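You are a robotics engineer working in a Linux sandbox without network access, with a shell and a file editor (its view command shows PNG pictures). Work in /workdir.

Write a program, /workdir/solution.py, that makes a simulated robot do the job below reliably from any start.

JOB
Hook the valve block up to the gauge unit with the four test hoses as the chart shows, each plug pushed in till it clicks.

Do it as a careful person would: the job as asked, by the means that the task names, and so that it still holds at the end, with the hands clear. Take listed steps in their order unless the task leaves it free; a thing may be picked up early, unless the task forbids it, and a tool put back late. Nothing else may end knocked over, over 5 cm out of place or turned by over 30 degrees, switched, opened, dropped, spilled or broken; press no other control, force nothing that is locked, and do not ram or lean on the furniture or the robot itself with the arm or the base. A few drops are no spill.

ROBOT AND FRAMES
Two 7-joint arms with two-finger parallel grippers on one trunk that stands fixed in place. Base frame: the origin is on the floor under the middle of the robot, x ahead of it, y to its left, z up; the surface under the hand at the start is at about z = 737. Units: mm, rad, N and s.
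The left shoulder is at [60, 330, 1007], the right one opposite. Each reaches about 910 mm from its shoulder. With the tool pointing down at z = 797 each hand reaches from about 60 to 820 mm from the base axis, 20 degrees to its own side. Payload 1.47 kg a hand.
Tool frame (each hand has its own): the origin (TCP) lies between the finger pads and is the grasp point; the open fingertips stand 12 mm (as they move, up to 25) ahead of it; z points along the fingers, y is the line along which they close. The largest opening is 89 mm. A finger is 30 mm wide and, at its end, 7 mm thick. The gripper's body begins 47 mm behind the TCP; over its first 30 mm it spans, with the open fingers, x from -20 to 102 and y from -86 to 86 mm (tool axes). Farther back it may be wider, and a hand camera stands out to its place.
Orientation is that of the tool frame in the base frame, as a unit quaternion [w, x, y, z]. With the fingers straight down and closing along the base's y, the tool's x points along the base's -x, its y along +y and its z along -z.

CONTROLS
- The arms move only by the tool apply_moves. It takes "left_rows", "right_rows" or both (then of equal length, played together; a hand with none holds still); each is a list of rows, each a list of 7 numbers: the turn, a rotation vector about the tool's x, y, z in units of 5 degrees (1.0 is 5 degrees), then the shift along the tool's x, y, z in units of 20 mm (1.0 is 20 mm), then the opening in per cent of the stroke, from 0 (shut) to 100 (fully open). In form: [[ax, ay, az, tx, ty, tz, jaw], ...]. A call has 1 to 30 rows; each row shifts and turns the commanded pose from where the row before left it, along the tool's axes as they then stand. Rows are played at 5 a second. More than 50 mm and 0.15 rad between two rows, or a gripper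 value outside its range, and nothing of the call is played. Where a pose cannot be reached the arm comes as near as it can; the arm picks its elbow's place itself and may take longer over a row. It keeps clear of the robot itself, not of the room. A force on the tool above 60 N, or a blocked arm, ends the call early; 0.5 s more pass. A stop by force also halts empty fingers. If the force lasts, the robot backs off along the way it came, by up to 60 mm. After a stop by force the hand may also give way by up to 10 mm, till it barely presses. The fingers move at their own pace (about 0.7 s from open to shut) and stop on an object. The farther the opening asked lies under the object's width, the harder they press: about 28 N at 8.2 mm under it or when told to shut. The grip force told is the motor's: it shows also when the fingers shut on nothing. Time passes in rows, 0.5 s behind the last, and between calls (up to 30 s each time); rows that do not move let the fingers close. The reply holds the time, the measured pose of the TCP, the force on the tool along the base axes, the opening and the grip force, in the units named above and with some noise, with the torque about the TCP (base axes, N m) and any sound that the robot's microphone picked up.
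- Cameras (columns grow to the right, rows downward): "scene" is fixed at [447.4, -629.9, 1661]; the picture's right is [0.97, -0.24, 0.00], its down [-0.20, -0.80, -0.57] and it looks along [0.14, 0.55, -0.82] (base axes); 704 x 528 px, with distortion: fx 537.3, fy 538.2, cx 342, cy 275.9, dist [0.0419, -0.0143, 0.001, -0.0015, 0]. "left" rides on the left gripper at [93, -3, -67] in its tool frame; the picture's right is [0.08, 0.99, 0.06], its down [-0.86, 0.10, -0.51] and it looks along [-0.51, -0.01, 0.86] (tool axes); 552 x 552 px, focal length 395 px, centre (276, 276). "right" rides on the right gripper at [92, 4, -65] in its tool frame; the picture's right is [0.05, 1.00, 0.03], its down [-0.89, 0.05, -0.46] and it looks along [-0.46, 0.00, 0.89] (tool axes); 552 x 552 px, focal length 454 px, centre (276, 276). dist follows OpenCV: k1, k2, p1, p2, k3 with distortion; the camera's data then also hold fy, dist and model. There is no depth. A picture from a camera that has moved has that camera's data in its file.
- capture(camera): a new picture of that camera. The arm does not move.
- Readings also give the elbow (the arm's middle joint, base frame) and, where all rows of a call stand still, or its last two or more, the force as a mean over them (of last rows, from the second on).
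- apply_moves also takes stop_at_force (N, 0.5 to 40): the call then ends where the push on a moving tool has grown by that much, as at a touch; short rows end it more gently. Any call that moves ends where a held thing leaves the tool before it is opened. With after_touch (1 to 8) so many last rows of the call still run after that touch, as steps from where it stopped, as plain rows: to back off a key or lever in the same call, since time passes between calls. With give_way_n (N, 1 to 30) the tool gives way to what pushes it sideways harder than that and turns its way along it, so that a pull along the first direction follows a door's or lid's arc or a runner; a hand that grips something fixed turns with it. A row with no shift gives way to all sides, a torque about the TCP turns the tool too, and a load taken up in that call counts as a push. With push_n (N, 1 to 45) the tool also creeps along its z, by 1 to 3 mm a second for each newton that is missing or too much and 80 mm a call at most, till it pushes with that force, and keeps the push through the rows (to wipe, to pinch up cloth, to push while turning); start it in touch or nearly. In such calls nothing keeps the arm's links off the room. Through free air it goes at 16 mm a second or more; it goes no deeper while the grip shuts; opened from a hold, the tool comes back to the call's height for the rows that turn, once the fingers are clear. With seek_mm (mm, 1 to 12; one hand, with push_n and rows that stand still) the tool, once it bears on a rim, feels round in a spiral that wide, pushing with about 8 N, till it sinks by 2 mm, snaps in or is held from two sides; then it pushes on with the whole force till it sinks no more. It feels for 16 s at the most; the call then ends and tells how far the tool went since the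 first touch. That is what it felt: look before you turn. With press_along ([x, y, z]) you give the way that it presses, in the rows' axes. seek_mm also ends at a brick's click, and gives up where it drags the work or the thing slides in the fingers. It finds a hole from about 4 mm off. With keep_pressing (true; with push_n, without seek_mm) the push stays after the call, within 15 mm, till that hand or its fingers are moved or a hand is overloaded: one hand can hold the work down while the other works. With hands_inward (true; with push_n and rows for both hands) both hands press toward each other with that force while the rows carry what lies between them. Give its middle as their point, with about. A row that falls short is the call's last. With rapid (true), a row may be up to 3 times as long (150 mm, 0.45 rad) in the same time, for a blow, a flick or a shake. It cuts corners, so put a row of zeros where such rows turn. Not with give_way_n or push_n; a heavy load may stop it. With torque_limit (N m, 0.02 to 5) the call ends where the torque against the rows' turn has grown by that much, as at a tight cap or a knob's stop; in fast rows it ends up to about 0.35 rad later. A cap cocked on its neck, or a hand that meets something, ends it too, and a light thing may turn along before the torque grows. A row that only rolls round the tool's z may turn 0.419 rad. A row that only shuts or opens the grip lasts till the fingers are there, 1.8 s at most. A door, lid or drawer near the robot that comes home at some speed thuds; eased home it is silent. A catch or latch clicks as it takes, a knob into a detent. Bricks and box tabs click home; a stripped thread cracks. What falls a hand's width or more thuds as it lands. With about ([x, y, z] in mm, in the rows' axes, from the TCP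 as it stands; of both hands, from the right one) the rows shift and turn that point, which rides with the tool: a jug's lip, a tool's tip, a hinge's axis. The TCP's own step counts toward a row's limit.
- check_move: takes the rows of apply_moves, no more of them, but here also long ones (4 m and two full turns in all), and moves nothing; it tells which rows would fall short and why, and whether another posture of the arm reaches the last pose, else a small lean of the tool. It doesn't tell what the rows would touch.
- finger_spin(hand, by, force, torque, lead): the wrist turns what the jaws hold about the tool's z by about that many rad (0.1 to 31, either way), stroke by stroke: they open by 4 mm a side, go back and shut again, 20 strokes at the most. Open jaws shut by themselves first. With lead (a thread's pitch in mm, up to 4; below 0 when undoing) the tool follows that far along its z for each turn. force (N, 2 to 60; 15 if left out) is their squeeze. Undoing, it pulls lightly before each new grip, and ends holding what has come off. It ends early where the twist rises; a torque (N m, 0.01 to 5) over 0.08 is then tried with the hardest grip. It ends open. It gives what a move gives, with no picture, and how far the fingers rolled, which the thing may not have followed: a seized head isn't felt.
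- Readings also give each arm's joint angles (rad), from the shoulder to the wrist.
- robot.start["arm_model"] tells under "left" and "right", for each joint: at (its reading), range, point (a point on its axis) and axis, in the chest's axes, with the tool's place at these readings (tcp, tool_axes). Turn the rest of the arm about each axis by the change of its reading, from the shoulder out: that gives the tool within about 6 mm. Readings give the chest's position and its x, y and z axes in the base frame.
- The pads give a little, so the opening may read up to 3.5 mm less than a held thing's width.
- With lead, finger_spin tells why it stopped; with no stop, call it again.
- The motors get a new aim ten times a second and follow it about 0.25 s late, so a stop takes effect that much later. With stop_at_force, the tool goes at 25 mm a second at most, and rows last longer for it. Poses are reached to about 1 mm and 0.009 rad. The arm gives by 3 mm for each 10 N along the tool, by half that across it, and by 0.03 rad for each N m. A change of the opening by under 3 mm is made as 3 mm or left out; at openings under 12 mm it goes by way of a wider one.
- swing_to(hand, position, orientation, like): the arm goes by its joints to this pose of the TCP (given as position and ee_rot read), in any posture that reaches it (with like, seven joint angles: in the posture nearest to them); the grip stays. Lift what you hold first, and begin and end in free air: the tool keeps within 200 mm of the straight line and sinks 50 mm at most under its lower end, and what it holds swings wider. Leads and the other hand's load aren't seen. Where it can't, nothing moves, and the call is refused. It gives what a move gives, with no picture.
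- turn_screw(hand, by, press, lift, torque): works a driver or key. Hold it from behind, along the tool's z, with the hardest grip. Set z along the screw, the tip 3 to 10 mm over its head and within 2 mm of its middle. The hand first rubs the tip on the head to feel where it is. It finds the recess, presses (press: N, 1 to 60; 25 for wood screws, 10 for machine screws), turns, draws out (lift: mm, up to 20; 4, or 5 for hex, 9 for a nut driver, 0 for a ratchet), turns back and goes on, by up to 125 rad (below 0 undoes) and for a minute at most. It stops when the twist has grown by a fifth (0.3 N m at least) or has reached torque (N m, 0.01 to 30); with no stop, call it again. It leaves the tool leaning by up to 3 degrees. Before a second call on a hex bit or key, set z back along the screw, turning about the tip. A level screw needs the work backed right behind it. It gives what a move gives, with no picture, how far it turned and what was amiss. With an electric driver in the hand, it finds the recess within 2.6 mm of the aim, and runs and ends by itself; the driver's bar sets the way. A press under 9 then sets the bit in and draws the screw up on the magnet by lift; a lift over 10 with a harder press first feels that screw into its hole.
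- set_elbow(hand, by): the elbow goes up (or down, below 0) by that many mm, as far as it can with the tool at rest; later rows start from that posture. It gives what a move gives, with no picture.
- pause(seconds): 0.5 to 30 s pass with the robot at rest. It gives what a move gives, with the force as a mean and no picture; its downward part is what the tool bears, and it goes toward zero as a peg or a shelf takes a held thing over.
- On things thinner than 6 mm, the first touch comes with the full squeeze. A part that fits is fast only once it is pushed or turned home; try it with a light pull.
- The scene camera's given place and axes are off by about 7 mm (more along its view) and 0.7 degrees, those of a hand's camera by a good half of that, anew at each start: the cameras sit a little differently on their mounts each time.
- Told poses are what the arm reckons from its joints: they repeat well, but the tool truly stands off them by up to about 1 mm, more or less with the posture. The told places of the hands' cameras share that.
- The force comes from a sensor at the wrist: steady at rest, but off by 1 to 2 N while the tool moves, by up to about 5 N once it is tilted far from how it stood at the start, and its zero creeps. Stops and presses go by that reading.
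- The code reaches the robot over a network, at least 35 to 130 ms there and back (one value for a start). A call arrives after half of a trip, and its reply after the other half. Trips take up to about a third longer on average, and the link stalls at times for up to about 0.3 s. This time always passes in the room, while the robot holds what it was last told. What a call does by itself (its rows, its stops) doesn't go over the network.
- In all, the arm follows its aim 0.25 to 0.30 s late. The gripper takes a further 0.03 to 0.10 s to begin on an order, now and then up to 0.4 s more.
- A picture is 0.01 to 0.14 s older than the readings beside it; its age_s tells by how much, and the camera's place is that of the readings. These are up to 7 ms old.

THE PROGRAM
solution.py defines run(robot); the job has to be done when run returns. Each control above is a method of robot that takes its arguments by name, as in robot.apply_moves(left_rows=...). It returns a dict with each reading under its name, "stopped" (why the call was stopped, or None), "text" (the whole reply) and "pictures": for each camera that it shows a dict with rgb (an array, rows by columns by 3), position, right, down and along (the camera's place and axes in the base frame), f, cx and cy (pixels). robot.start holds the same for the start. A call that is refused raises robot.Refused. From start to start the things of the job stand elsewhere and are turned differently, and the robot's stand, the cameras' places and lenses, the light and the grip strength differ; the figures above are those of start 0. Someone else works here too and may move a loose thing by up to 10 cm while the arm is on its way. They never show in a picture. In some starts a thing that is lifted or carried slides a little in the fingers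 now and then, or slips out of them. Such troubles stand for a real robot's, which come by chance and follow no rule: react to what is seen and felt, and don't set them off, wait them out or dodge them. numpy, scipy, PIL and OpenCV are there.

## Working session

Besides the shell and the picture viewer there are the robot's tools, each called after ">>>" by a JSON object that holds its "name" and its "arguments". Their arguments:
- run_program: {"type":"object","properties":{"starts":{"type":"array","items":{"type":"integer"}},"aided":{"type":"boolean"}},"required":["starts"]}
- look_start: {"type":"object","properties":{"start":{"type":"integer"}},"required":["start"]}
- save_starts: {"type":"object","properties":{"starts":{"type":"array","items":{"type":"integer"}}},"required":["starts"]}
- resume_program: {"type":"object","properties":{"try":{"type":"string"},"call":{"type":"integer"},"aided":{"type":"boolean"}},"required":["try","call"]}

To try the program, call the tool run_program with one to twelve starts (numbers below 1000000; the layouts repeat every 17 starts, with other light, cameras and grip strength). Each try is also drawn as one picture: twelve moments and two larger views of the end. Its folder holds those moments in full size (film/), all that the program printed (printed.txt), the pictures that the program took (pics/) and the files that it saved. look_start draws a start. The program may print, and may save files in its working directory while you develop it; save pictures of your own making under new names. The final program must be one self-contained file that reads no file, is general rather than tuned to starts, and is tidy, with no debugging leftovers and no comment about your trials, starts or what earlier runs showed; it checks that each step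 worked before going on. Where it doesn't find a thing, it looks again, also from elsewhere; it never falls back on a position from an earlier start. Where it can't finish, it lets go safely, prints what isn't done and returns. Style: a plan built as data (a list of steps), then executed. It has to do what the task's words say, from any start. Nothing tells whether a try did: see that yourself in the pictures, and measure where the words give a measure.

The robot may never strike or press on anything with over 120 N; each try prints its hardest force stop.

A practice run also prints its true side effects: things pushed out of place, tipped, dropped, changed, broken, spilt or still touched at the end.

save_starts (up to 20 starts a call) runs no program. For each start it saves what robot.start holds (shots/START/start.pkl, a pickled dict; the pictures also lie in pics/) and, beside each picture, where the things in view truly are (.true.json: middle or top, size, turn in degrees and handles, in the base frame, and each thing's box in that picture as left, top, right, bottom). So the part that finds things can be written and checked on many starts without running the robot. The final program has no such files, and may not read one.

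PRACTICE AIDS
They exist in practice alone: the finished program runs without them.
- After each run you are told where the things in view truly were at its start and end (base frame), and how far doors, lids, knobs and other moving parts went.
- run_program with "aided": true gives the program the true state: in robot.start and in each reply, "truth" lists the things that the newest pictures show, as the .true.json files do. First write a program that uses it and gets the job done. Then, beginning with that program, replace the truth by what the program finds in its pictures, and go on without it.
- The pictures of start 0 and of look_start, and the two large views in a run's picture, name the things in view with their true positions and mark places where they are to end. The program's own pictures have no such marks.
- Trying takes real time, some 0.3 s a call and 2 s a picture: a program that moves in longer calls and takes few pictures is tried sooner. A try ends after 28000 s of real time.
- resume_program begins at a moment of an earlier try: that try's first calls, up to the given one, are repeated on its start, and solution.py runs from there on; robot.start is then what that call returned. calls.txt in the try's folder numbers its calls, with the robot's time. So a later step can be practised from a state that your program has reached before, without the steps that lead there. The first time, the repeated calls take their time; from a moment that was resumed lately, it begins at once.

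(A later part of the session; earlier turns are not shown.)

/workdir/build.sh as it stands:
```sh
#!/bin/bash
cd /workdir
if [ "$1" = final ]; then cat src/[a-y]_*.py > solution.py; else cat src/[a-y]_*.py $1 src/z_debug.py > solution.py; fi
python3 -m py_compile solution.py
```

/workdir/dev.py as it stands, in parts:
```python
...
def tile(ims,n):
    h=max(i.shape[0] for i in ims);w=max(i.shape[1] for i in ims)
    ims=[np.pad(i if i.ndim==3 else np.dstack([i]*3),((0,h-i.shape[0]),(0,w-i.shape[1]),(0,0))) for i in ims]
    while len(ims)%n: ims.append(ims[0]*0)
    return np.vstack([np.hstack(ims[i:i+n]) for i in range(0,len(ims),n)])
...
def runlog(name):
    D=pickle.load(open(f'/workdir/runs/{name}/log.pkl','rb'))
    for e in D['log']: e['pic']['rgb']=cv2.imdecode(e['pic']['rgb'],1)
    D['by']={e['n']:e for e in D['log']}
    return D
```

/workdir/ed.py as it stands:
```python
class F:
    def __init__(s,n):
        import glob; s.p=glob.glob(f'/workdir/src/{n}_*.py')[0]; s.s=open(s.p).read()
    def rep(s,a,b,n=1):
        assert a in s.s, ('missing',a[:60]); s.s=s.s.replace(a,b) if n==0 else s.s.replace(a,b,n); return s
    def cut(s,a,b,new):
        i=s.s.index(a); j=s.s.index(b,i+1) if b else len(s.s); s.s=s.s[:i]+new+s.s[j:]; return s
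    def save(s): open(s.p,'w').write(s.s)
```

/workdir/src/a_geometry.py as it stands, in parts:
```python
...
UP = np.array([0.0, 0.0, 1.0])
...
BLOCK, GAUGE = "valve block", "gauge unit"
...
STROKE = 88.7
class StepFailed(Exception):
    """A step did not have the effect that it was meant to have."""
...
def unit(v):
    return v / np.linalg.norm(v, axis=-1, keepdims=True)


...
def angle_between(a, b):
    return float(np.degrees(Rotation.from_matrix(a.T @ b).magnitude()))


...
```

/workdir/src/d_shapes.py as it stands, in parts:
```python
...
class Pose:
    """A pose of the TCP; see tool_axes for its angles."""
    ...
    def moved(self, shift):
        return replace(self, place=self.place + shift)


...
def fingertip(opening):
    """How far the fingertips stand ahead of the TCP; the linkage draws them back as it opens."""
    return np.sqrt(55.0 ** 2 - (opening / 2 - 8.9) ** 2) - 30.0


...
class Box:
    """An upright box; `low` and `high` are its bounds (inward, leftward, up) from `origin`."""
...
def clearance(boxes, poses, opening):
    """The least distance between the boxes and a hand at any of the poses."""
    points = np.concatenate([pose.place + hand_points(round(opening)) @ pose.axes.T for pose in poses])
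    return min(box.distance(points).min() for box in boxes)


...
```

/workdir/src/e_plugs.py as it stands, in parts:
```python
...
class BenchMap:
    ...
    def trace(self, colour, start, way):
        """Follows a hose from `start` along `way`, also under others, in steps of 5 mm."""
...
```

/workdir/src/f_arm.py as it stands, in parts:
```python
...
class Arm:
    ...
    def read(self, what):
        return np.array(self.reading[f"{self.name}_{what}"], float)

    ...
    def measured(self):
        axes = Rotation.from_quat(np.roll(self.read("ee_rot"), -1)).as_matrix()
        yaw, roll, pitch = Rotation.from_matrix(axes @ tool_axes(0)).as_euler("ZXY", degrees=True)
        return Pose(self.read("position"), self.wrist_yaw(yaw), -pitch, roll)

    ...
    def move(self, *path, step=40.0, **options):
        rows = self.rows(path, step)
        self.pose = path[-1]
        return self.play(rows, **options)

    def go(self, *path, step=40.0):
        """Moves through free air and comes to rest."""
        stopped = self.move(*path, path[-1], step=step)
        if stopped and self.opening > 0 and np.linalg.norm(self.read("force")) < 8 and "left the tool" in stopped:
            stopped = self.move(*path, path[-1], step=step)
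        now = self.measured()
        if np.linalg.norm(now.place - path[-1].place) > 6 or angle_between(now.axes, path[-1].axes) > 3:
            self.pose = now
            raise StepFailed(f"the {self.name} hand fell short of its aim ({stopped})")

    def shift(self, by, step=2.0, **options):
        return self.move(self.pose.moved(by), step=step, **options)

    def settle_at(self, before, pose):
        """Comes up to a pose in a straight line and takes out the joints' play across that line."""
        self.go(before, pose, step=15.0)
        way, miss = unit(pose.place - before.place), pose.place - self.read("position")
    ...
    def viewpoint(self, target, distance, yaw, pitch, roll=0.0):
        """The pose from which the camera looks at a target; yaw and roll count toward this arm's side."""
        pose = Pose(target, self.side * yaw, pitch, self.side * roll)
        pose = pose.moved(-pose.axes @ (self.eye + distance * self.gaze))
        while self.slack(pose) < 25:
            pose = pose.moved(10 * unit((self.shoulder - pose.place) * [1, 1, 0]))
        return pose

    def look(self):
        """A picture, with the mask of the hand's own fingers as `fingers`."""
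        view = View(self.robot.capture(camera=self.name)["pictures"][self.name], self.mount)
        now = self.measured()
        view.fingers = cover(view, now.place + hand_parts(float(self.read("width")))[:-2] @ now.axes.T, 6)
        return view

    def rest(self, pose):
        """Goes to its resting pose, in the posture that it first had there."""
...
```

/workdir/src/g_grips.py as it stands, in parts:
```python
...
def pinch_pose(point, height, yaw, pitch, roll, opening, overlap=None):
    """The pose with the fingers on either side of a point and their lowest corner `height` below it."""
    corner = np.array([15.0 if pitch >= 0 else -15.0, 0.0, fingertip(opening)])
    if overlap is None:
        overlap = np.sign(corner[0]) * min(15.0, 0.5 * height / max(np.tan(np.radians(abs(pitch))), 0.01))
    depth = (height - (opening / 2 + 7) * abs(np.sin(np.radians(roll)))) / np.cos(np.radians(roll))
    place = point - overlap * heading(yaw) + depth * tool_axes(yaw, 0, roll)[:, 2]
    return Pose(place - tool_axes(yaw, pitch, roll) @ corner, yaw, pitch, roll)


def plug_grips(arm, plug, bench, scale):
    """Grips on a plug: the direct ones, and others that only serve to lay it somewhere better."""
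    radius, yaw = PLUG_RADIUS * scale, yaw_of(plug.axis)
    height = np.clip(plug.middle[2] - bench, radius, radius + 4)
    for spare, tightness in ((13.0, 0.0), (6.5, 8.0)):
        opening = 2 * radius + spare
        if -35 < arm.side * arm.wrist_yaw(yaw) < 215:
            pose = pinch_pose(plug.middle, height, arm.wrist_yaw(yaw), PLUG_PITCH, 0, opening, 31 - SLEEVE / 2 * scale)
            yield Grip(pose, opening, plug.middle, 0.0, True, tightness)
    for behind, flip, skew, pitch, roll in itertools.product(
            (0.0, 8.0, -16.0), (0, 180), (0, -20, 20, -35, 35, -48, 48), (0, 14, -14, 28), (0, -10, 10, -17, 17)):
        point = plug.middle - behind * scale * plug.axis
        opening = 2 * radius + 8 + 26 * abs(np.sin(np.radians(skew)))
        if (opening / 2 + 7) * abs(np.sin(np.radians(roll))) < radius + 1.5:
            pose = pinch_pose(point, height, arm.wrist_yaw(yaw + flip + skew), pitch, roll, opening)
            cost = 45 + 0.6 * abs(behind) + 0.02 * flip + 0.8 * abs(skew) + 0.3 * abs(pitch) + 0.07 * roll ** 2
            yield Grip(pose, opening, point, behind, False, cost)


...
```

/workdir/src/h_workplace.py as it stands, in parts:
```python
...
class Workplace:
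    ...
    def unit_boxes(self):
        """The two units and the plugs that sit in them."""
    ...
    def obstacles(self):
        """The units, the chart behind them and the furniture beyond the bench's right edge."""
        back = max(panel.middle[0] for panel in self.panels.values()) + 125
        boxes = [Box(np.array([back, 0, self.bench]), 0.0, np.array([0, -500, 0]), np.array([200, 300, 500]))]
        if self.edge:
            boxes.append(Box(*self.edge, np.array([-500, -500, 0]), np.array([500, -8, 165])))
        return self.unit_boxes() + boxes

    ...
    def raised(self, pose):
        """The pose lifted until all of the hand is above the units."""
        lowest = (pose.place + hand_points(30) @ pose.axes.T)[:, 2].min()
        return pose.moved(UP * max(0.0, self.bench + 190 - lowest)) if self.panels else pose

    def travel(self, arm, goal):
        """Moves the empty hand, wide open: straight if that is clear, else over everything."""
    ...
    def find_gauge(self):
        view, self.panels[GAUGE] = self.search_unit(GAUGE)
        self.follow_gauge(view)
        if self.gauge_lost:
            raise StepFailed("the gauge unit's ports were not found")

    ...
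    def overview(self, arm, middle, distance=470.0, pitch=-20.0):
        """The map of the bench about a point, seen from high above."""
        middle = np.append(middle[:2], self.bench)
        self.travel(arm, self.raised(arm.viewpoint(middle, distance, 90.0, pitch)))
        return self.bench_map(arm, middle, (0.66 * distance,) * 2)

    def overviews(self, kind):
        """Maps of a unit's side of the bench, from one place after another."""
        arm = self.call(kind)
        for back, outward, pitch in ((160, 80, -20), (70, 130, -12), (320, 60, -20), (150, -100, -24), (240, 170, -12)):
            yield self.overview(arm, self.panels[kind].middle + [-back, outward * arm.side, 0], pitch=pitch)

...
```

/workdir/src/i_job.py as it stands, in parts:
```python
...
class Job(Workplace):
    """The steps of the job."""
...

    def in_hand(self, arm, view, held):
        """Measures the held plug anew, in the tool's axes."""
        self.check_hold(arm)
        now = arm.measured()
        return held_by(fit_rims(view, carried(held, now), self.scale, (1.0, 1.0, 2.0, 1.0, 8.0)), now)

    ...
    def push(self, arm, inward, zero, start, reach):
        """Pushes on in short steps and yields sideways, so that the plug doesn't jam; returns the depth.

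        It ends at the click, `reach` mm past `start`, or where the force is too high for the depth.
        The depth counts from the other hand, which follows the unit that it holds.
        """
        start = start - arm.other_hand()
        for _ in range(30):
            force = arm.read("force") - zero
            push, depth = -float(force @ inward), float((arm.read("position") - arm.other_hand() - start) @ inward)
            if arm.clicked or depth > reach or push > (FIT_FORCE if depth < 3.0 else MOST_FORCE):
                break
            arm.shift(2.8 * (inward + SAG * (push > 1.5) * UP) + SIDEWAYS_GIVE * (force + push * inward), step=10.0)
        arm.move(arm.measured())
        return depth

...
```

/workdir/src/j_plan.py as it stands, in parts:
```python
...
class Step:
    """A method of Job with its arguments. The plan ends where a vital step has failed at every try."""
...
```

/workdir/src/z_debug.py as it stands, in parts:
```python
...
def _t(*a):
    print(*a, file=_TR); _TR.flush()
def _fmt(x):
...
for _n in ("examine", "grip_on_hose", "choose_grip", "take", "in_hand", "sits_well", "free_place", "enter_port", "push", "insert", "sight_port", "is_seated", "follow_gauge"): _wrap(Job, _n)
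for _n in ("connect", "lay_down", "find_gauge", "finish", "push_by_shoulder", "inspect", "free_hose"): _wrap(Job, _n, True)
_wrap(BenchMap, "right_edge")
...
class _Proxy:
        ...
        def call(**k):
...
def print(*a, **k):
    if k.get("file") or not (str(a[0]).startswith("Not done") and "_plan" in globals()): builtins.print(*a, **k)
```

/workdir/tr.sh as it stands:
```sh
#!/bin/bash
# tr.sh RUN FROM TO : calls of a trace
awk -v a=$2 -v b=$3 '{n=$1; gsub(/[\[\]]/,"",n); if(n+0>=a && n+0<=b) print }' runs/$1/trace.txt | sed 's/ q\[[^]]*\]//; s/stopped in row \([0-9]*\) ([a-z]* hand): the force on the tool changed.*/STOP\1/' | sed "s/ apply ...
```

```bash
cd /workdir && cat > e5.py <<'EOF'
from ed import F
F('f').cut("    def go(self","    def shift",'''    def go(self, *path, step=40.0):
        """Moves through free air and comes to rest."""
        goal = path[-1]
        stopped = self.move(*path, goal, step=step)
        if stopped and self.opening > 0 and np.linalg.norm(self.read("force")) < 8 and "left the tool" in stopped:
            stopped = self.move(*path, goal, step=step)
        load = np.linalg.norm(self.read("force"))
        if not stopped and load < 2.5 and 3 < np.linalg.norm(self.read("position") - goal.place) < 20:
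            self.pose = self.measured()
            self.move(goal, goal)
        now = self.measured()
        if np.linalg.norm(now.place - goal.place) > 6 + min(load, 8) or angle_between(now.axes, goal.axes) > 3:
            self.pose = now
            raise StepFailed(f"the {self.name} hand fell short of its aim ({stopped})")

''').save()
F('h').rep('''            boxes.append(Box(*self.edge, np.array([-500, -500, 0]), np.array([500, -8, 165])))
''','''            boxes += [Box(*self.edge, np.array([-500, -500, 0]), np.array([500, -gap, height]))
                      for gap, height in ((8, 165), (50, 320), (140, 450))]
''').rep('''        self.travel(arm, self.raised(arm.viewpoint(middle, distance, 90.0, pitch)))
''','''        pose = self.raised(arm.viewpoint(middle, distance, 90.0, pitch))
        poses = (pose.moved(step * np.array([-4.0, -10.0 * arm.side, 4.0])) for step in range(25))
        pose = next((pose for pose in poses if clearance(self.obstacles(), [pose], STROKE) > 16), None)
        if pose is None:
            raise StepFailed("there is no room to look from")
        self.travel(arm, pose)
''').save()
F('g').rep('''    if overlap is None:
        overlap = np.sign(corner[0]) * min(15.0, 0.5 * height / max(np.tan(np.radians(abs(pitch))), 0.01))
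    depth = (height - (opening / 2 + 7) * abs(np.sin(np.radians(roll)))) / np.cos(np.radians(roll))
''','''    depth = (height - (opening / 2 + 7) * abs(np.sin(np.radians(roll)))) / np.cos(np.radians(roll))
    if overlap is None:
        overlap = np.sign(corner[0]) * min(15.0, 0.5 * depth / max(np.tan(np.radians(abs(pitch))), 0.01))
''').rep("(0, -10, 10, -17, 17)","(0, -7, 7, -13, 13)").rep("< radius + 1.5:","< radius - 2.0:").rep("0.07 * roll ** 2","0.15 * roll ** 2").save()
F('i').rep('''    def in_hand(self''','''    def shove_gauge(self, end, distance):
        """Pushes the gauge unit's left (-1) or right (1) end back a little, off a hose that it stands on."""
        arm, panel = self.call(GAUGE), self.panels[GAUGE]
        for aside in (135, 80):
            touch = Pose(panel.middle + end * aside * self.scale * panel.rightward, panel.yaw, 25.0)
            touch = touch.moved(-touch.axes @ [-15, 0, fingertip(0)])
            if clearance(unit_boxes(self.panels[BLOCK]), [touch.moved(distance * panel.inward)], 0) > 8:
                break
        ready = touch.moved(-15 * panel.inward)
        arm.opening = 0.0
        arm.go(self.raised(arm.pose), self.raised(ready), ready.moved(30 * UP))
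        arm.move(ready, step=5.0, stop_at_force=5.0)
        self.gauge_lost = True
        arm.shift((20 + distance) * panel.inward, step=5.0, stop_at_force=20.0)
        arm.go(ready, self.raised(ready), step=20.0)

    def in_hand(self''').save()
F('z').rep('"free_hose"','"free_hose", "shove_gauge"').save()
EOF
python3 e5.py && cat > x_shove.py <<'EOF'

_CAP = 330
_plan = 0
def _peek(self):
    self.find_gauge(); _t("PANEL", _fmt(self.panels[GAUGE]))
    next(self.overviews(GAUGE))
Job.peek = _peek
def plan_connections(job):
    end = -1 if job.panels[GAUGE].yaw > 0 else 1
    return [Step("shove_gauge", (end, 15.0), tries=1), Step("peek")] * 4
ROUNDS = 1
EOF
./build.sh x_shove.py
```

```text
(no output)
```

>>> {"name": "run_program", "arguments": {"starts": [0,14], "aided": true}}

```text
start 0: the program ran to its end; ended at 158 s after 80 calls; force stops 0; side effects: none; picture: runs/021_start0/film.png
truly, at the start (base frame, mm): red gauge hose middle [629.0, -187.0, 740.0]; red hose plug middle [569.0, 45.0, 744.0], turned 141.0 degrees; red hose plug middle [659.0, -443.0, 744.0], turned 119.0 degrees; green gauge hose middle [453.0, -129.0, 741.0]; green hose plug middle [503.0, 132.0, 744.0], turned 75.0 degrees; green hose plug middle [438.0, -384.0, 744.0], turned 48.0 degrees; white gauge hose middle [681.0, -119.0, 740.0]; white hose plug middle [622.0, 146.0, 744.0], turned 120.0 degrees; white hose plug middle [697.0, -389.0, 744.0], turned 69.0 degrees; blue gauge hose middle [436.0, -49.0, 740.0]; blue hose plug middle [384.0, 204.0, 744.0], turned 70.0 degrees; blue hose plug middle [525.0, -286.0, 744.0], turned 138.0 degrees
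truly, at the end (base frame, mm): red gauge hose middle [629.0, -187.0, 740.0]; red hose plug middle [569.0, 45.0, 744.0], turned 141.0 degrees; red hose plug middle [659.0, -443.0, 744.0], turned 119.0 degrees; green gauge hose middle [453.0, -129.0, 741.0]; green hose plug middle [503.0, 132.0, 744.0], turned 75.0 degrees; green hose plug middle [438.0, -384.0, 744.0], turned 48.0 degrees; white gauge hose middle [686.0, -114.0, 740.0]; white hose plug middle [622.0, 146.0, 744.0], turned 118.0 degrees; white hose plug middle [697.0, -384.0, 744.0], turned 76.0 degrees; blue gauge hose middle [436.0, -49.0, 740.0]; blue hose plug middle [384.0, 204.0, 744.0], turned 70.0 degrees; blue hose plug middle [525.0, -286.0, 744.0], turned 138.0 degrees
real 154s cpu 11s

start 14: the program ran to its end; ended at 160 s after 84 calls; force stops 0; side effects: none; picture: runs/021_start14/film.png
truly, at the start (base frame, mm): red gauge hose middle [584.0, -3.0, 736.0]; red hose plug middle [661.0, 251.0, 740.0], turned 60.0 degrees; red hose plug middle [595.0, -228.0, 740.0], turned -50.0 degrees; green gauge hose middle [500.0, -51.0, 735.0]; green hose plug middle [521.0, 195.0, 740.0], turned 113.0 degrees; green hose plug middle [484.0, -307.0, 740.0], turned 66.0 degrees; white gauge hose middle [688.0, -122.0, 735.0]; white hose plug middle [644.0, 153.0, 740.0], turned 100.0 degrees; white hose plug middle [724.0, -397.0, 743.0], turned 148.0 degrees; blue gauge hose middle [556.0, -90.0, 735.0]; blue hose plug middle [558.0, 179.0, 740.0], turned 92.0 degrees; blue hose plug middle [509.0, -359.0, 740.0], turned 80.0 degrees; bag sealer time dial middle [616.0, -589.0, 925.0], turned to 60.0 degrees (shut 0.0, open 120.0)
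truly, at the end (base frame, mm): red gauge hose middle [584.0, -3.0, 736.0]; red hose plug middle [661.0, 251.0, 740.0], turned 60.0 degrees; red hose plug middle [595.0, -228.0, 740.0], turned -50.0 degrees; green gauge hose middle [500.0, -51.0, 735.0]; green hose plug middle [521.0, 195.0, 740.0], turned 113.0 degrees; green hose plug middle [484.0, -307.0, 740.0], turned 66.0 degrees; white gauge hose middle [688.0, -122.0, 735.0]; white hose plug middle [644.0, 153.0, 740.0], turned 100.0 degrees; white hose plug middle [727.0, -397.0, 743.0], turned 64.0 degrees; blue gauge hose middle [556.0, -90.0, 735.0]; blue hose plug middle [558.0, 179.0, 740.0], turned 92.0 degrees; blue hose plug middle [509.0, -359.0, 740.0], turned 80.0 degrees; bag sealer time dial middle [616.0, -589.0, 925.0], turned to 60.0 degrees (shut 0.0, open 120.0); gauge unit middle [745.0, -187.0, 810.0], turned -95.0 degrees
truly, parts that move: bag sealer time dial turns from 0 (shut) to 120 (open) degrees: 60 at the start, 60 to 60 on the way, 60 at the end
real 158s cpu 12s
```

```bash
cd /workdir && for s in 0 14; do ./tr.sh 021_start$s 38 84 | grep -E "STOP|stopp"; grep PANEL runs/021_start$s/trace.txt; done; python3 -c "
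from dev import *
ims=[]
for s in (0,14):
    D=runlog(f'021_start{s}'); ns=[n for n in D['by'] if n>44][1::2]; print(s,ns,[[ (t['centre'],t['yaw'],t['tilt']) for t in D['by'][n]['truth'] if t['name']=='gauge unit'] for n in ns])
    for n in ns:
        im=D['by'][n]['pic']['rgb'][:440,250:]; ims.append((255*(im/255.)**.7).astype(np.uint8))
save('a',tile(ims,4))
"
```

```text
  42 t71 r n7 [663.7 -106.5 796.5] F[-0.1 -0.3 0.2] w0.0 e1220 STOP7
  51 t94 r n7 [669.3 -102.6 797.4] F[0.1 -0.3 -0.1] w0.0 e1217 STOP7
  61 t118 r n7 [674.3 -99.8 798.1] F[0.1 -0.3 0.2] w0.0 e1213 STOP7
  70 t140 r n8 [678.2 -97.3 797.8] F[-0.1 -0.3 0.2] w0.0 e1208 STOP7
PANEL Panel([ 714.4 -240.9  782.7] y10.6 s1.062)
PANEL Panel([ 716.8 -238.2  782.7] y9.1 s1.062)
PANEL Panel([ 720.1 -235.2  782.8] y7.8 s1.062)
PANEL Panel([ 720.9 -233.6  782.7] y7.1 s1.062)
  47 t76 r n7 [657.4 -319.4 794.9] F[0.1 0.0 -0.5] w0.0 e1207 STOP6
  56 t97 r n8 [659.4 -319.0 796.2] F[-0.9 0.0 -0.9] w0.0 e1241 STOP7
  65 t119 r n7 [659.7 -321.5 795.7] F[-1.5 -0.5 0.1] w0.0 e1240 STOP6
  74 t141 r n8 [659.8 -322.6 796.4] F[-0.8 -0.3 -0.7] w0.0 e1236 STOP7
PANEL Panel([ 695.1 -177.3  780. ] y-4.9 s1.076)
PANEL Panel([ 695.  -178.1  780. ] y-4.4 s1.076)
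PANEL Panel([ 695.2 -178.4  780. ] y-4.4 s1.076)
PANEL Panel([ 694.8 -178.6  779.9] y-4.2 s1.076)
0 [48, 58, 67, 77] [[([761.0, -232.0, 813.0], -79.0, 0)], [([765.0, -230.0, 813.0], -81.0, 0)], [([767.0, -229.0, 813.0], -82.0, 0)], [([769.0, -227.0, 813.0], -83.0, 0)]]
14 [53, 62, 71, 81] [[([745.0, -186.0, 810.0], -96.0, 1)], [([745.0, -186.0, 810.0], -95.0, 1)], [([745.0, -186.0, 810.0], -95.0, 1)], [([745.0, -187.0, 810.0], -95.0, 1)]]
```

View /workdir/v/a.png

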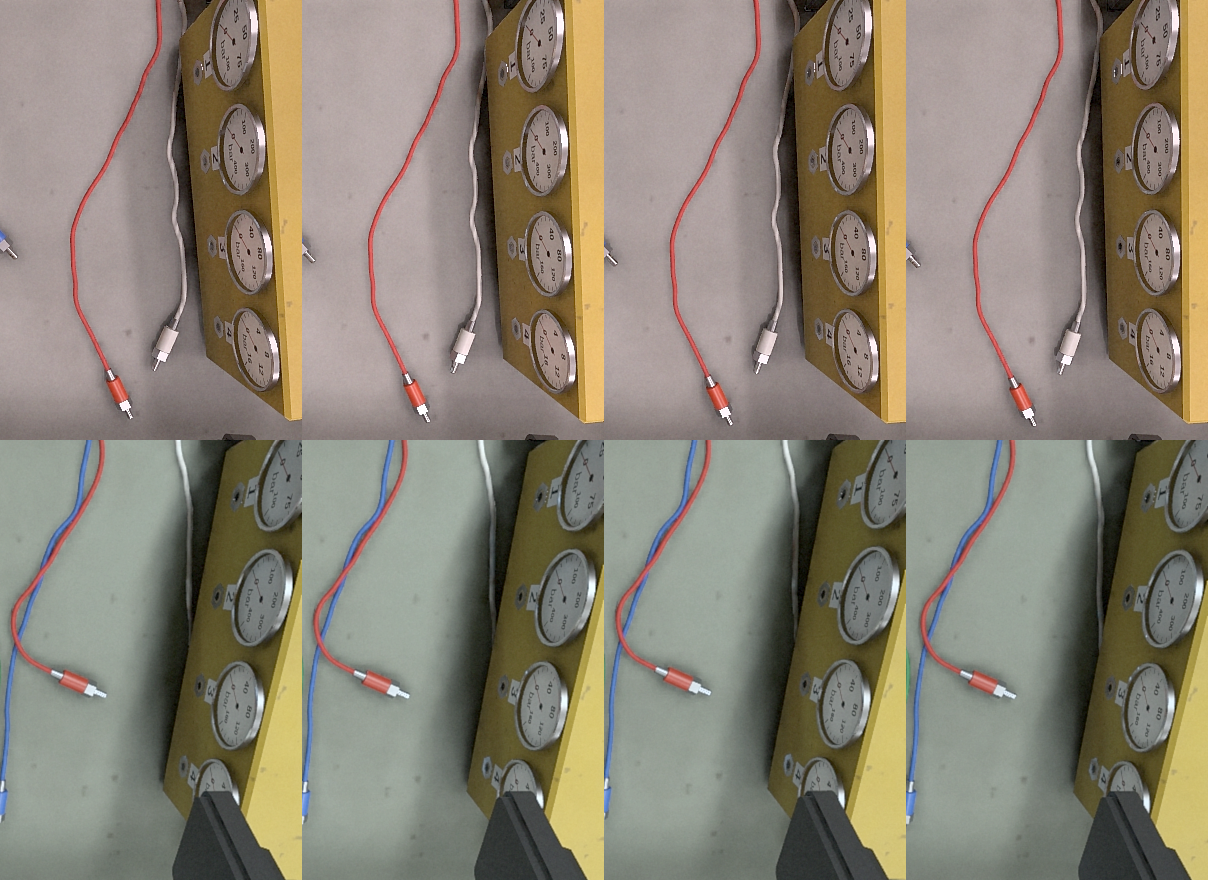

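```bash
cd /workdir && cat > e6.py <<'EOF'
from ed import F
F('i').rep('''        arm.shift((20 + distance) * panel.inward, step=5.0, stop_at_force=20.0)
''','''        self.push(arm, panel.inward, arm.read("force"), touch.place - 20 * panel.inward, 20 + distance)
''').rep("for _ in range(30):\n            force","for _ in range(40):\n            force").save()
EOF
python3 e6.py; sed -i 's/Step("peek")\] \* 4/Step("peek")] * 3/' x_shove.py; ./build.sh x_shove.py
```

```text
(no output)
```

>>> {"name": "run_program", "arguments": {"starts": [0,14], "aided": true}}

```text
start 0: the program ran to its end; ended at 166 s after 109 calls; force stops 0; side effects: none; picture: runs/022_start0/film.png
truly, at the start (base frame, mm): red gauge hose middle [629.0, -187.0, 740.0]; red hose plug middle [569.0, 45.0, 744.0], turned 141.0 degrees; red hose plug middle [659.0, -443.0, 744.0], turned 119.0 degrees; green gauge hose middle [453.0, -129.0, 741.0]; green hose plug middle [503.0, 132.0, 744.0], turned 75.0 degrees; green hose plug middle [438.0, -384.0, 744.0], turned 48.0 degrees; white gauge hose middle [681.0, -119.0, 740.0]; white hose plug middle [622.0, 146.0, 744.0], turned 120.0 degrees; white hose plug middle [697.0, -389.0, 744.0], turned 69.0 degrees; blue gauge hose middle [436.0, -49.0, 740.0]; blue hose plug middle [384.0, 204.0, 744.0], turned 70.0 degrees; blue hose plug middle [525.0, -286.0, 744.0], turned 138.0 degrees
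truly, at the end (base frame, mm): red gauge hose middle [629.0, -187.0, 740.0]; red hose plug middle [569.0, 45.0, 744.0], turned 141.0 degrees; red hose plug middle [659.0, -443.0, 744.0], turned 119.0 degrees; green gauge hose middle [453.0, -129.0, 741.0]; green hose plug middle [503.0, 132.0, 744.0], turned 75.0 degrees; green hose plug middle [438.0, -384.0, 744.0], turned 48.0 degrees; white gauge hose middle [683.0, -118.0, 740.0]; white hose plug middle [622.0, 146.0, 744.0], turned 118.0 degrees; white hose plug middle [697.0, -388.0, 744.0], turned 72.0 degrees; blue gauge hose middle [436.0, -49.0, 740.0]; blue hose plug middle [384.0, 204.0, 744.0], turned 70.0 degrees; blue hose plug middle [525.0, -286.0, 744.0], turned 138.0 degrees
real 161s cpu 10s

start 14: the program ran to its end; ended at 172 s after 119 calls; force stops 2, the hardest at 60 N; side effects: none; picture: runs/022_start14/film.png
truly, at the start (base frame, mm): red gauge hose middle [584.0, -3.0, 736.0]; red hose plug middle [661.0, 251.0, 740.0], turned 60.0 degrees; red hose plug middle [595.0, -228.0, 740.0], turned -50.0 degrees; green gauge hose middle [500.0, -51.0, 735.0]; green hose plug middle [521.0, 195.0, 740.0], turned 113.0 degrees; green hose plug middle [484.0, -307.0, 740.0], turned 66.0 degrees; white gauge hose middle [688.0, -122.0, 735.0]; white hose plug middle [644.0, 153.0, 740.0], turned 100.0 degrees; white hose plug middle [724.0, -397.0, 743.0], turned 148.0 degrees; blue gauge hose middle [556.0, -90.0, 735.0]; blue hose plug middle [558.0, 179.0, 740.0], turned 92.0 degrees; blue hose plug middle [509.0, -359.0, 740.0], turned 80.0 degrees; bag sealer time dial middle [616.0, -589.0, 925.0], turned to 60.0 degrees (shut 0.0, open 120.0)
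truly, at the end (base frame, mm): red gauge hose middle [584.0, -3.0, 736.0]; red hose plug middle [661.0, 251.0, 740.0], turned 60.0 degrees; red hose plug middle [595.0, -228.0, 740.0], turned -50.0 degrees; green gauge hose middle [500.0, -51.0, 735.0]; green hose plug middle [521.0, 195.0, 740.0], turned 113.0 degrees; green hose plug middle [484.0, -307.0, 740.0], turned 66.0 degrees; white gauge hose middle [700.0, -133.0, 735.0]; white hose plug middle [646.0, 140.0, 740.0], turned 100.0 degrees; white hose plug middle [732.0, -401.0, 743.0], turned 1.0 degrees; blue gauge hose middle [556.0, -90.0, 735.0]; blue hose plug middle [558.0, 179.0, 740.0], turned 92.0 degrees; blue hose plug middle [509.0, -359.0, 740.0], turned 80.0 degrees; bag sealer time dial middle [616.0, -589.0, 925.0], turned to 60.0 degrees (shut 0.0, open 120.0)
truly, parts that move: bag sealer time dial turns from 0 (shut) to 120 (open) degrees: 60 at the start, 60 to 60 on the way, 60 at the end; bag sealer arm turns from -24 (shut) to 0 (open) degrees: -24 at the start, -24 to -24 on the way, -24 at the end
real 175s cpu 10s
```

```bash
cd /workdir && for s in 0 14; do grep -B3 "== push" runs/022_start$s/trace.txt | grep -v "^--" | awk 'NR%4==1||NR%4==0' | cut -c1-90; grep PANEL runs/022_start$s/trace.txt; done; python3 -c "
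from dev import *
ims=[]
for s in (0,14):
    D=runlog(f'022_start{s}'); ns=[n for n in D['by'] if n>44]; print(s,ns,[[ (t['centre'],t['yaw'],t['tilt']) for t in D['by'][n]['truth'] if t['name']=='gauge unit'] for n in ns[1::2]])
    for n in ns[1::2]:
        im=D['by'][n]['pic']['rgb'][:,250:]; ims.append((255*(im/255.)**.7).astype(np.uint8))
    im=np.rot90(D['by'][ns[-2]]['pic']['rgb'][50:352]); ims.append((255*(im/255.)**.7).astype(np.uint8))
save('a',tile(ims,4))
"
```

```text
  53 t80 apply r n1 [672.0, -103.0, 798.3] F[-14.2, -0.9, 0.6] w0.0 e1215 q[ 0.4  0.6 -0. 
[55] == push 35.57
  75 t113 apply r n1 [686.5, -96.0, 801.9] F[-15.8, -2.1, 3.5] w0.0 e1207 q[ 0.3  0.7  0.1
[77] == push 36.36
  98 t147 apply r n1 [702.6, -88.3, 803.9] F[-10.8, -0.4, 2.6] w0.0 e1196 q[ 0.3  0.7  0.1
[100] == push 35.91
PANEL Panel([ 719.2 -237.   782.4] y8.4 s1.061)
PANEL Panel([ 726.5 -233.3  782.4] y5.2 s1.061)
PANEL Panel([ 733.6 -230.5  782.3] y2.1 s1.061)
  58 t82 apply r n1 [665.0, -322.9, 797.1] F[-30.1, 0.0, 2.1] w0.0 e1179 q[ 2.2 -0.9 -2.1 
[60] == push 35.08
  85 t119 apply r n1 [685.8, -330.1, 797.6] F[-2.3, -0.4, -0.1] w0.0 e1228 q[-0.2  0.6  0.
[87] == push 35.32
  108 t152 apply r n1 [697.7, -337.1, 798.1] F[-16.9, -2.6, -2.3] w0.0 e1214 q[-0.4  0.6  
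[110] == push 35.12
PANEL Panel([ 701.6 -181.7  780.2] y-2.6 s1.076)
PANEL Panel([ 707.7 -187.8  780.2] y0.7 s1.076)
PANEL Panel([ 715.3 -192.6  780.2] y3.7 s1.076)
0 [59, 61, 81, 83, 104, 106] [[([766.0, -230.0, 813.0], -81.0, 0)], [([774.0, -229.0, 813.0], -85.0, 0)], [([782.0, -228.0, 813.0], -88.0, 0)]]
14 [64, 66, 91, 93, 114, 116] [[([751.0, -189.0, 810.0], -93.0, 1)], [([758.0, -191.0, 810.0], -90.0, 1)], [([766.0, -193.0, 810.0], -87.0, 1)]]
```

View /workdir/v/a.png

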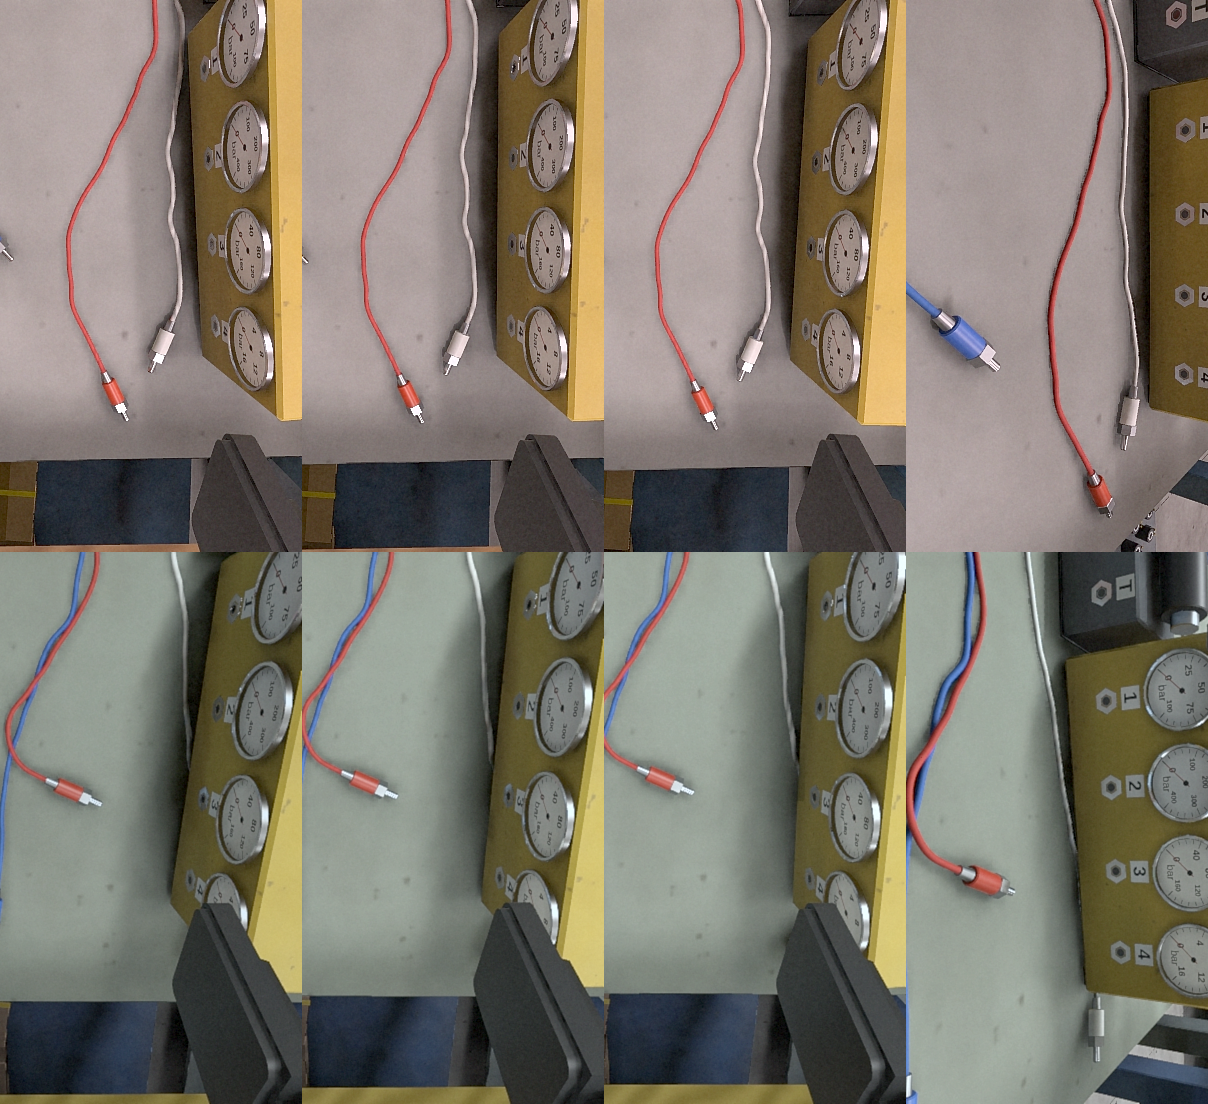

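```bash
cd /workdir && ./tr.sh 022_start14 73 88 | cut -c1-150
```

```text
  73 t109 r n1 [669.4 -325.6 796.0] F[-0.1 -0.2 -0.6] w0.0 e1236
  74 t110 r n1 [671.0 -326.2 795.7] F[-5.3 0.3 1.7] w0.0 e1235
  75 t111 r n1 [671.2 -326.2 795.7] F[-10.0 0.1 2.5] w0.0 e1235
  76 t111 r n1 [671.5 -326.3 795.9] F[-15.3 -0.6 3.8] w0.0 e1235
  77 t112 r n1 [671.5 -326.4 795.9] F[-19.3 -1.1 4.6] w0.0 e1234
  78 t113 r n1 [672.0 -326.5 795.9] F[-24.2 0.5 5.1] w0.0 e1234
  79 t114 r n1 [672.4 -326.5 796.1] F[-29.0 -0.7 5.0] w0.0 e1233
  80 t115 r n1 [679.5 -328.6 797.4] F[-18.5 -1.6 -0.4] w0.0 e1231
  81 t116 r n1 [679.9 -328.7 797.4] F[-24.3 -1.1 1.5] w0.0 e1231
  82 t117 r n1 [680.3 -329.0 797.5] F[-27.8 -0.1 1.4] w0.0 e1230
  83 t118 r n1 [680.6 -329.1 797.5] F[-32.2 -0.3 2.6] w0.0 e1230
  84 t118 r n1 [684.4 -329.8 798.1] F[-0.1 -0.2 -1.0] w0.0 e1229 stopped in row 1 (right hand): the force on the tool passed its limit at 60 N (the re
  85 t119 r n1 [685.8 -330.1 797.6] F[-2.3 -0.4 -0.1] w0.0 e1228
  86 t120 r n1 [686.1 -330.1 797.7] F[-8.3 -0.7 1.3] w0.0 e1228
  87 t121 r n1 [685.8 -330.1 797.7] F[-1.2 0.0 -0.6] w0.0 e1228
[87] == push 35.32
  88 t124 r n11 [655.7 -325.6 951.4] F[0.1 0.0 -0.6] w0.0 e1286
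[88] >> find_gauge (#)
```

```bash
cd /workdir && cat > x_shove.py <<'EOF'

_CAP = 330
_plan = 0
def _peek(self):
    self.find_gauge(); _t("PANEL", _fmt(self.panels[GAUGE]))
def _shove(self, aside, h, up, distance):
        arm, panel = self.call(GAUGE), self.panels[GAUGE]
        way = unit(panel.inward + up * UP)
        touch = Pose(panel.middle + self.scale * (aside * panel.rightward + (h - 43) * UP), panel.yaw, 25.0)
        touch = touch.moved(-touch.axes @ [-15, 0, fingertip(0)])
        ready = touch.moved(-15 * way)
        arm.opening = 0.0
        arm.go(self.raised(arm.pose), self.raised(ready), ready, touch.moved(-4 * way))
        self.gauge_lost = True
        self.push(arm, way, arm.read("force"), touch.place - 20 * way, 20 + distance)
        arm.look(); _t("TRUE", [(t['centre'],t['yaw'],t['tilt']) for t in self.robot.truth if t['name']=='gauge unit'])
        arm.go(ready, step=4.0)
        arm.go(self.raised(ready), step=20.0)
Job.peek = _peek; Job.shove = _shove
def plan_connections(job):
    return [Step("shove", (137, 76, 0.35, 20.0), tries=1), Step("peek"), Step("shove", (72, 134, 0.0, 14.0), tries=1), Step("peek"), Step("shove", (72, 134, 0.3, 14.0), tries=1), Step("peek")]
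ROUNDS = 1
EOF
./build.sh x_shove.py
```

```text
(no output)
```

>>> {"name": "run_program", "arguments": {"starts": [14,31], "aided": true}}

```text
start 14: the program ran to its end; ended at 146 s after 103 calls; force stops 0; side effects: none; picture: runs/023_start14/film.png
truly, at the start (base frame, mm): red gauge hose middle [584.0, -3.0, 736.0]; red hose plug middle [661.0, 251.0, 740.0], turned 60.0 degrees; red hose plug middle [595.0, -228.0, 740.0], turned -50.0 degrees; green gauge hose middle [500.0, -51.0, 735.0]; green hose plug middle [521.0, 195.0, 740.0], turned 113.0 degrees; green hose plug middle [484.0, -307.0, 740.0], turned 66.0 degrees; white gauge hose middle [688.0, -122.0, 735.0]; white hose plug middle [644.0, 153.0, 740.0], turned 100.0 degrees; white hose plug middle [724.0, -397.0, 743.0], turned 148.0 degrees; blue gauge hose middle [556.0, -90.0, 735.0]; blue hose plug middle [558.0, 179.0, 740.0], turned 92.0 degrees; blue hose plug middle [509.0, -359.0, 740.0], turned 80.0 degrees; bag sealer time dial middle [616.0, -589.0, 925.0], turned to 60.0 degrees (shut 0.0, open 120.0)
truly, at the end (base frame, mm): red gauge hose middle [584.0, -3.0, 736.0]; red hose plug middle [661.0, 251.0, 740.0], turned 60.0 degrees; red hose plug middle [595.0, -228.0, 740.0], turned -50.0 degrees; green gauge hose middle [500.0, -51.0, 735.0]; green hose plug middle [521.0, 195.0, 740.0], turned 113.0 degrees; green hose plug middle [484.0, -307.0, 740.0], turned 66.0 degrees; white gauge hose middle [691.0, -126.0, 735.0]; white hose plug middle [645.0, 149.0, 740.0], turned 100.0 degrees; white hose plug middle [731.0, -400.0, 742.0], turned 92.0 degrees; blue gauge hose middle [556.0, -90.0, 735.0]; blue hose plug middle [558.0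, 179.0, 740.0], turned 92.0 degrees; blue hose plug middle [509.0, -359.0, 740.0], turned 80.0 degrees; bag sealer time dial middle [616.0, -589.0, 925.0], turned to 60.0 degrees (shut 0.0, open 120.0)
truly, parts that move: bag sealer time dial turns from 0 (shut) to 120 (open) degrees: 60 at the start, 60 to 60 on the way, 60 at the end
real 153s cpu 10s

start 31: the program ran to its end; ended at 131 s after 103 calls; force stops 0; side effects: none; picture: runs/023_start31/film.png
truly, at the start (base frame, mm): red gauge hose middle [585.0, -4.0, 736.0]; red hose plug middle [661.0, 253.0, 740.0], turned 57.0 degrees; red hose plug middle [595.0, -243.0, 740.0], turned -77.0 degrees; green gauge hose middle [500.0, -51.0, 735.0]; green hose plug middle [520.0, 196.0, 740.0], turned 113.0 degrees; green hose plug middle [484.0, -308.0, 740.0], turned 67.0 degrees; white gauge hose middle [688.0, -122.0, 735.0]; white hose plug middle [644.0, 153.0, 740.0], turned 100.0 degrees; white hose plug middle [724.0, -397.0, 743.0], turned 148.0 degrees; blue gauge hose middle [557.0, -90.0, 735.0]; blue hose plug middle [558.0, 179.0, 740.0], turned 96.0 degrees; blue hose plug middle [509.0, -360.0, 740.0], turned 82.0 degrees
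truly, at the end (base frame, mm): red gauge hose middle [585.0, -4.0, 736.0]; red hose plug middle [661.0, 253.0, 740.0], turned 57.0 degrees; red hose plug middle [595.0, -243.0, 740.0], turned -77.0 degrees; green gauge hose middle [500.0, -51.0, 735.0]; green hose plug middle [520.0, 196.0, 740.0], turned 113.0 degrees; green hose plug middle [484.0, -308.0, 740.0], turned 67.0 degrees; white gauge hose middle [705.0, -137.0, 735.0]; white hose plug middle [647.0, 135.0, 740.0], turned 99.0 degrees; blue gauge hose middle [557.0, -90.0, 735.0]; blue hose plug middle [558.0, 179.0, 740.0], turned 96.0 degrees; blue hose plug middle [509.0, -360.0, 740.0], turned 82.0 degrees
real 139s cpu 9s
```

```bash
cd /workdir && python3 -c "
import re
for s in (14,31):
    o=[]
    for l in open(f'runs/023_start{s}/trace.txt'):
        m=re.search(r'apply r n1 .* F\[(\S+), \S+ (\S+)\]',l)
        if m: o.append(f'{-float(m[1]):.0f}/{-float(m[2]):.0f}'+('!' if 'limit' in l else ''))
        if l.startswith(('TRUE','PANEL')): print(' '.join(o),l.strip()); o=[]
from dev import *
ims=[]
for s in (14,31):
    D=runlog(f'023_start{s}'); ns=[n for n in D['by'] if n>44]
    for n in [n for n in D['by'] if D['by'][n]['hand']=='right'][:1]+ns[1::2]:
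        im=np.rot90(D['by'][n]['pic']['rgb'][150:352],2); ims.append((255*(im/255.)**.6).astype(np.uint8))
save('a',tile(ims[:1]+ims[4:5]+ims[1:2]+ims[5:6]+ims[2:3]+ims[6:7]+ims[3:4]+ims[7:8],2))
"
```

```text
-0/0 -0/0 -0/0 0/0 5/-0 9/0 12/1 15/1 18/3 20/7 25/6 18/-1 20/1 24/4 26/6 14/2 -0/0 TRUE [([753.0, -190.0, 810.0], -92.0, 1)]
 PANEL Panel([ 704.8 -183.1  780.5] y-1.6 s1.079)
0/0 -0/1 8/-2 13/-3 21/-4 27/-4 17/-3 16/-4 15/-3 16/-2 TRUE [([756.0, -190.0, 811.0], -92.0, 3)]
 PANEL Panel([ 698.9 -184.3  779.9] y-1.3 s1.079)
-0/0 -0/1 -0/0 4/-0 10/-1 14/0 17/2 14/4 13/3 14/1 TRUE [([754.0, -190.0, 810.0], -92.0, 1)]
 PANEL Panel([ 699.3 -184.1  779.4] y-1.3 s1.079)
0/0 -0/-0 -0/-0 -0/-0 5/-2 9/-1 10/0 11/1 15/2 18/3 22/3 12/-0 13/2 16/2 20/3 10/1 0/-0 TRUE [([754.0, -189.0, 810.0], -92.0, 1)]
 PANEL Panel([ 705.2 -187.6  779.1] y-2.6 s1.069)
-0/-0 -0/-0 1/-0 9/-3 13/-3 22/-5 11/-1 15/-2 20/-2 8/-1 1/-1 TRUE [([766.0, -192.0, 810.0], -88.0, 1)]
 PANEL Panel([ 717.2 -192.7  779.2] y1.0 s1.069)
-0/0 -0/-0 -0/-0 7/-1 12/-0 14/-1 20/1 10/2 11/2 10/2 2/-1 TRUE [([774.0, -193.0, 810.0], -86.0, 1)]
 PANEL Panel([ 725.  -196.5  779.2] y3.6 s1.069)
```

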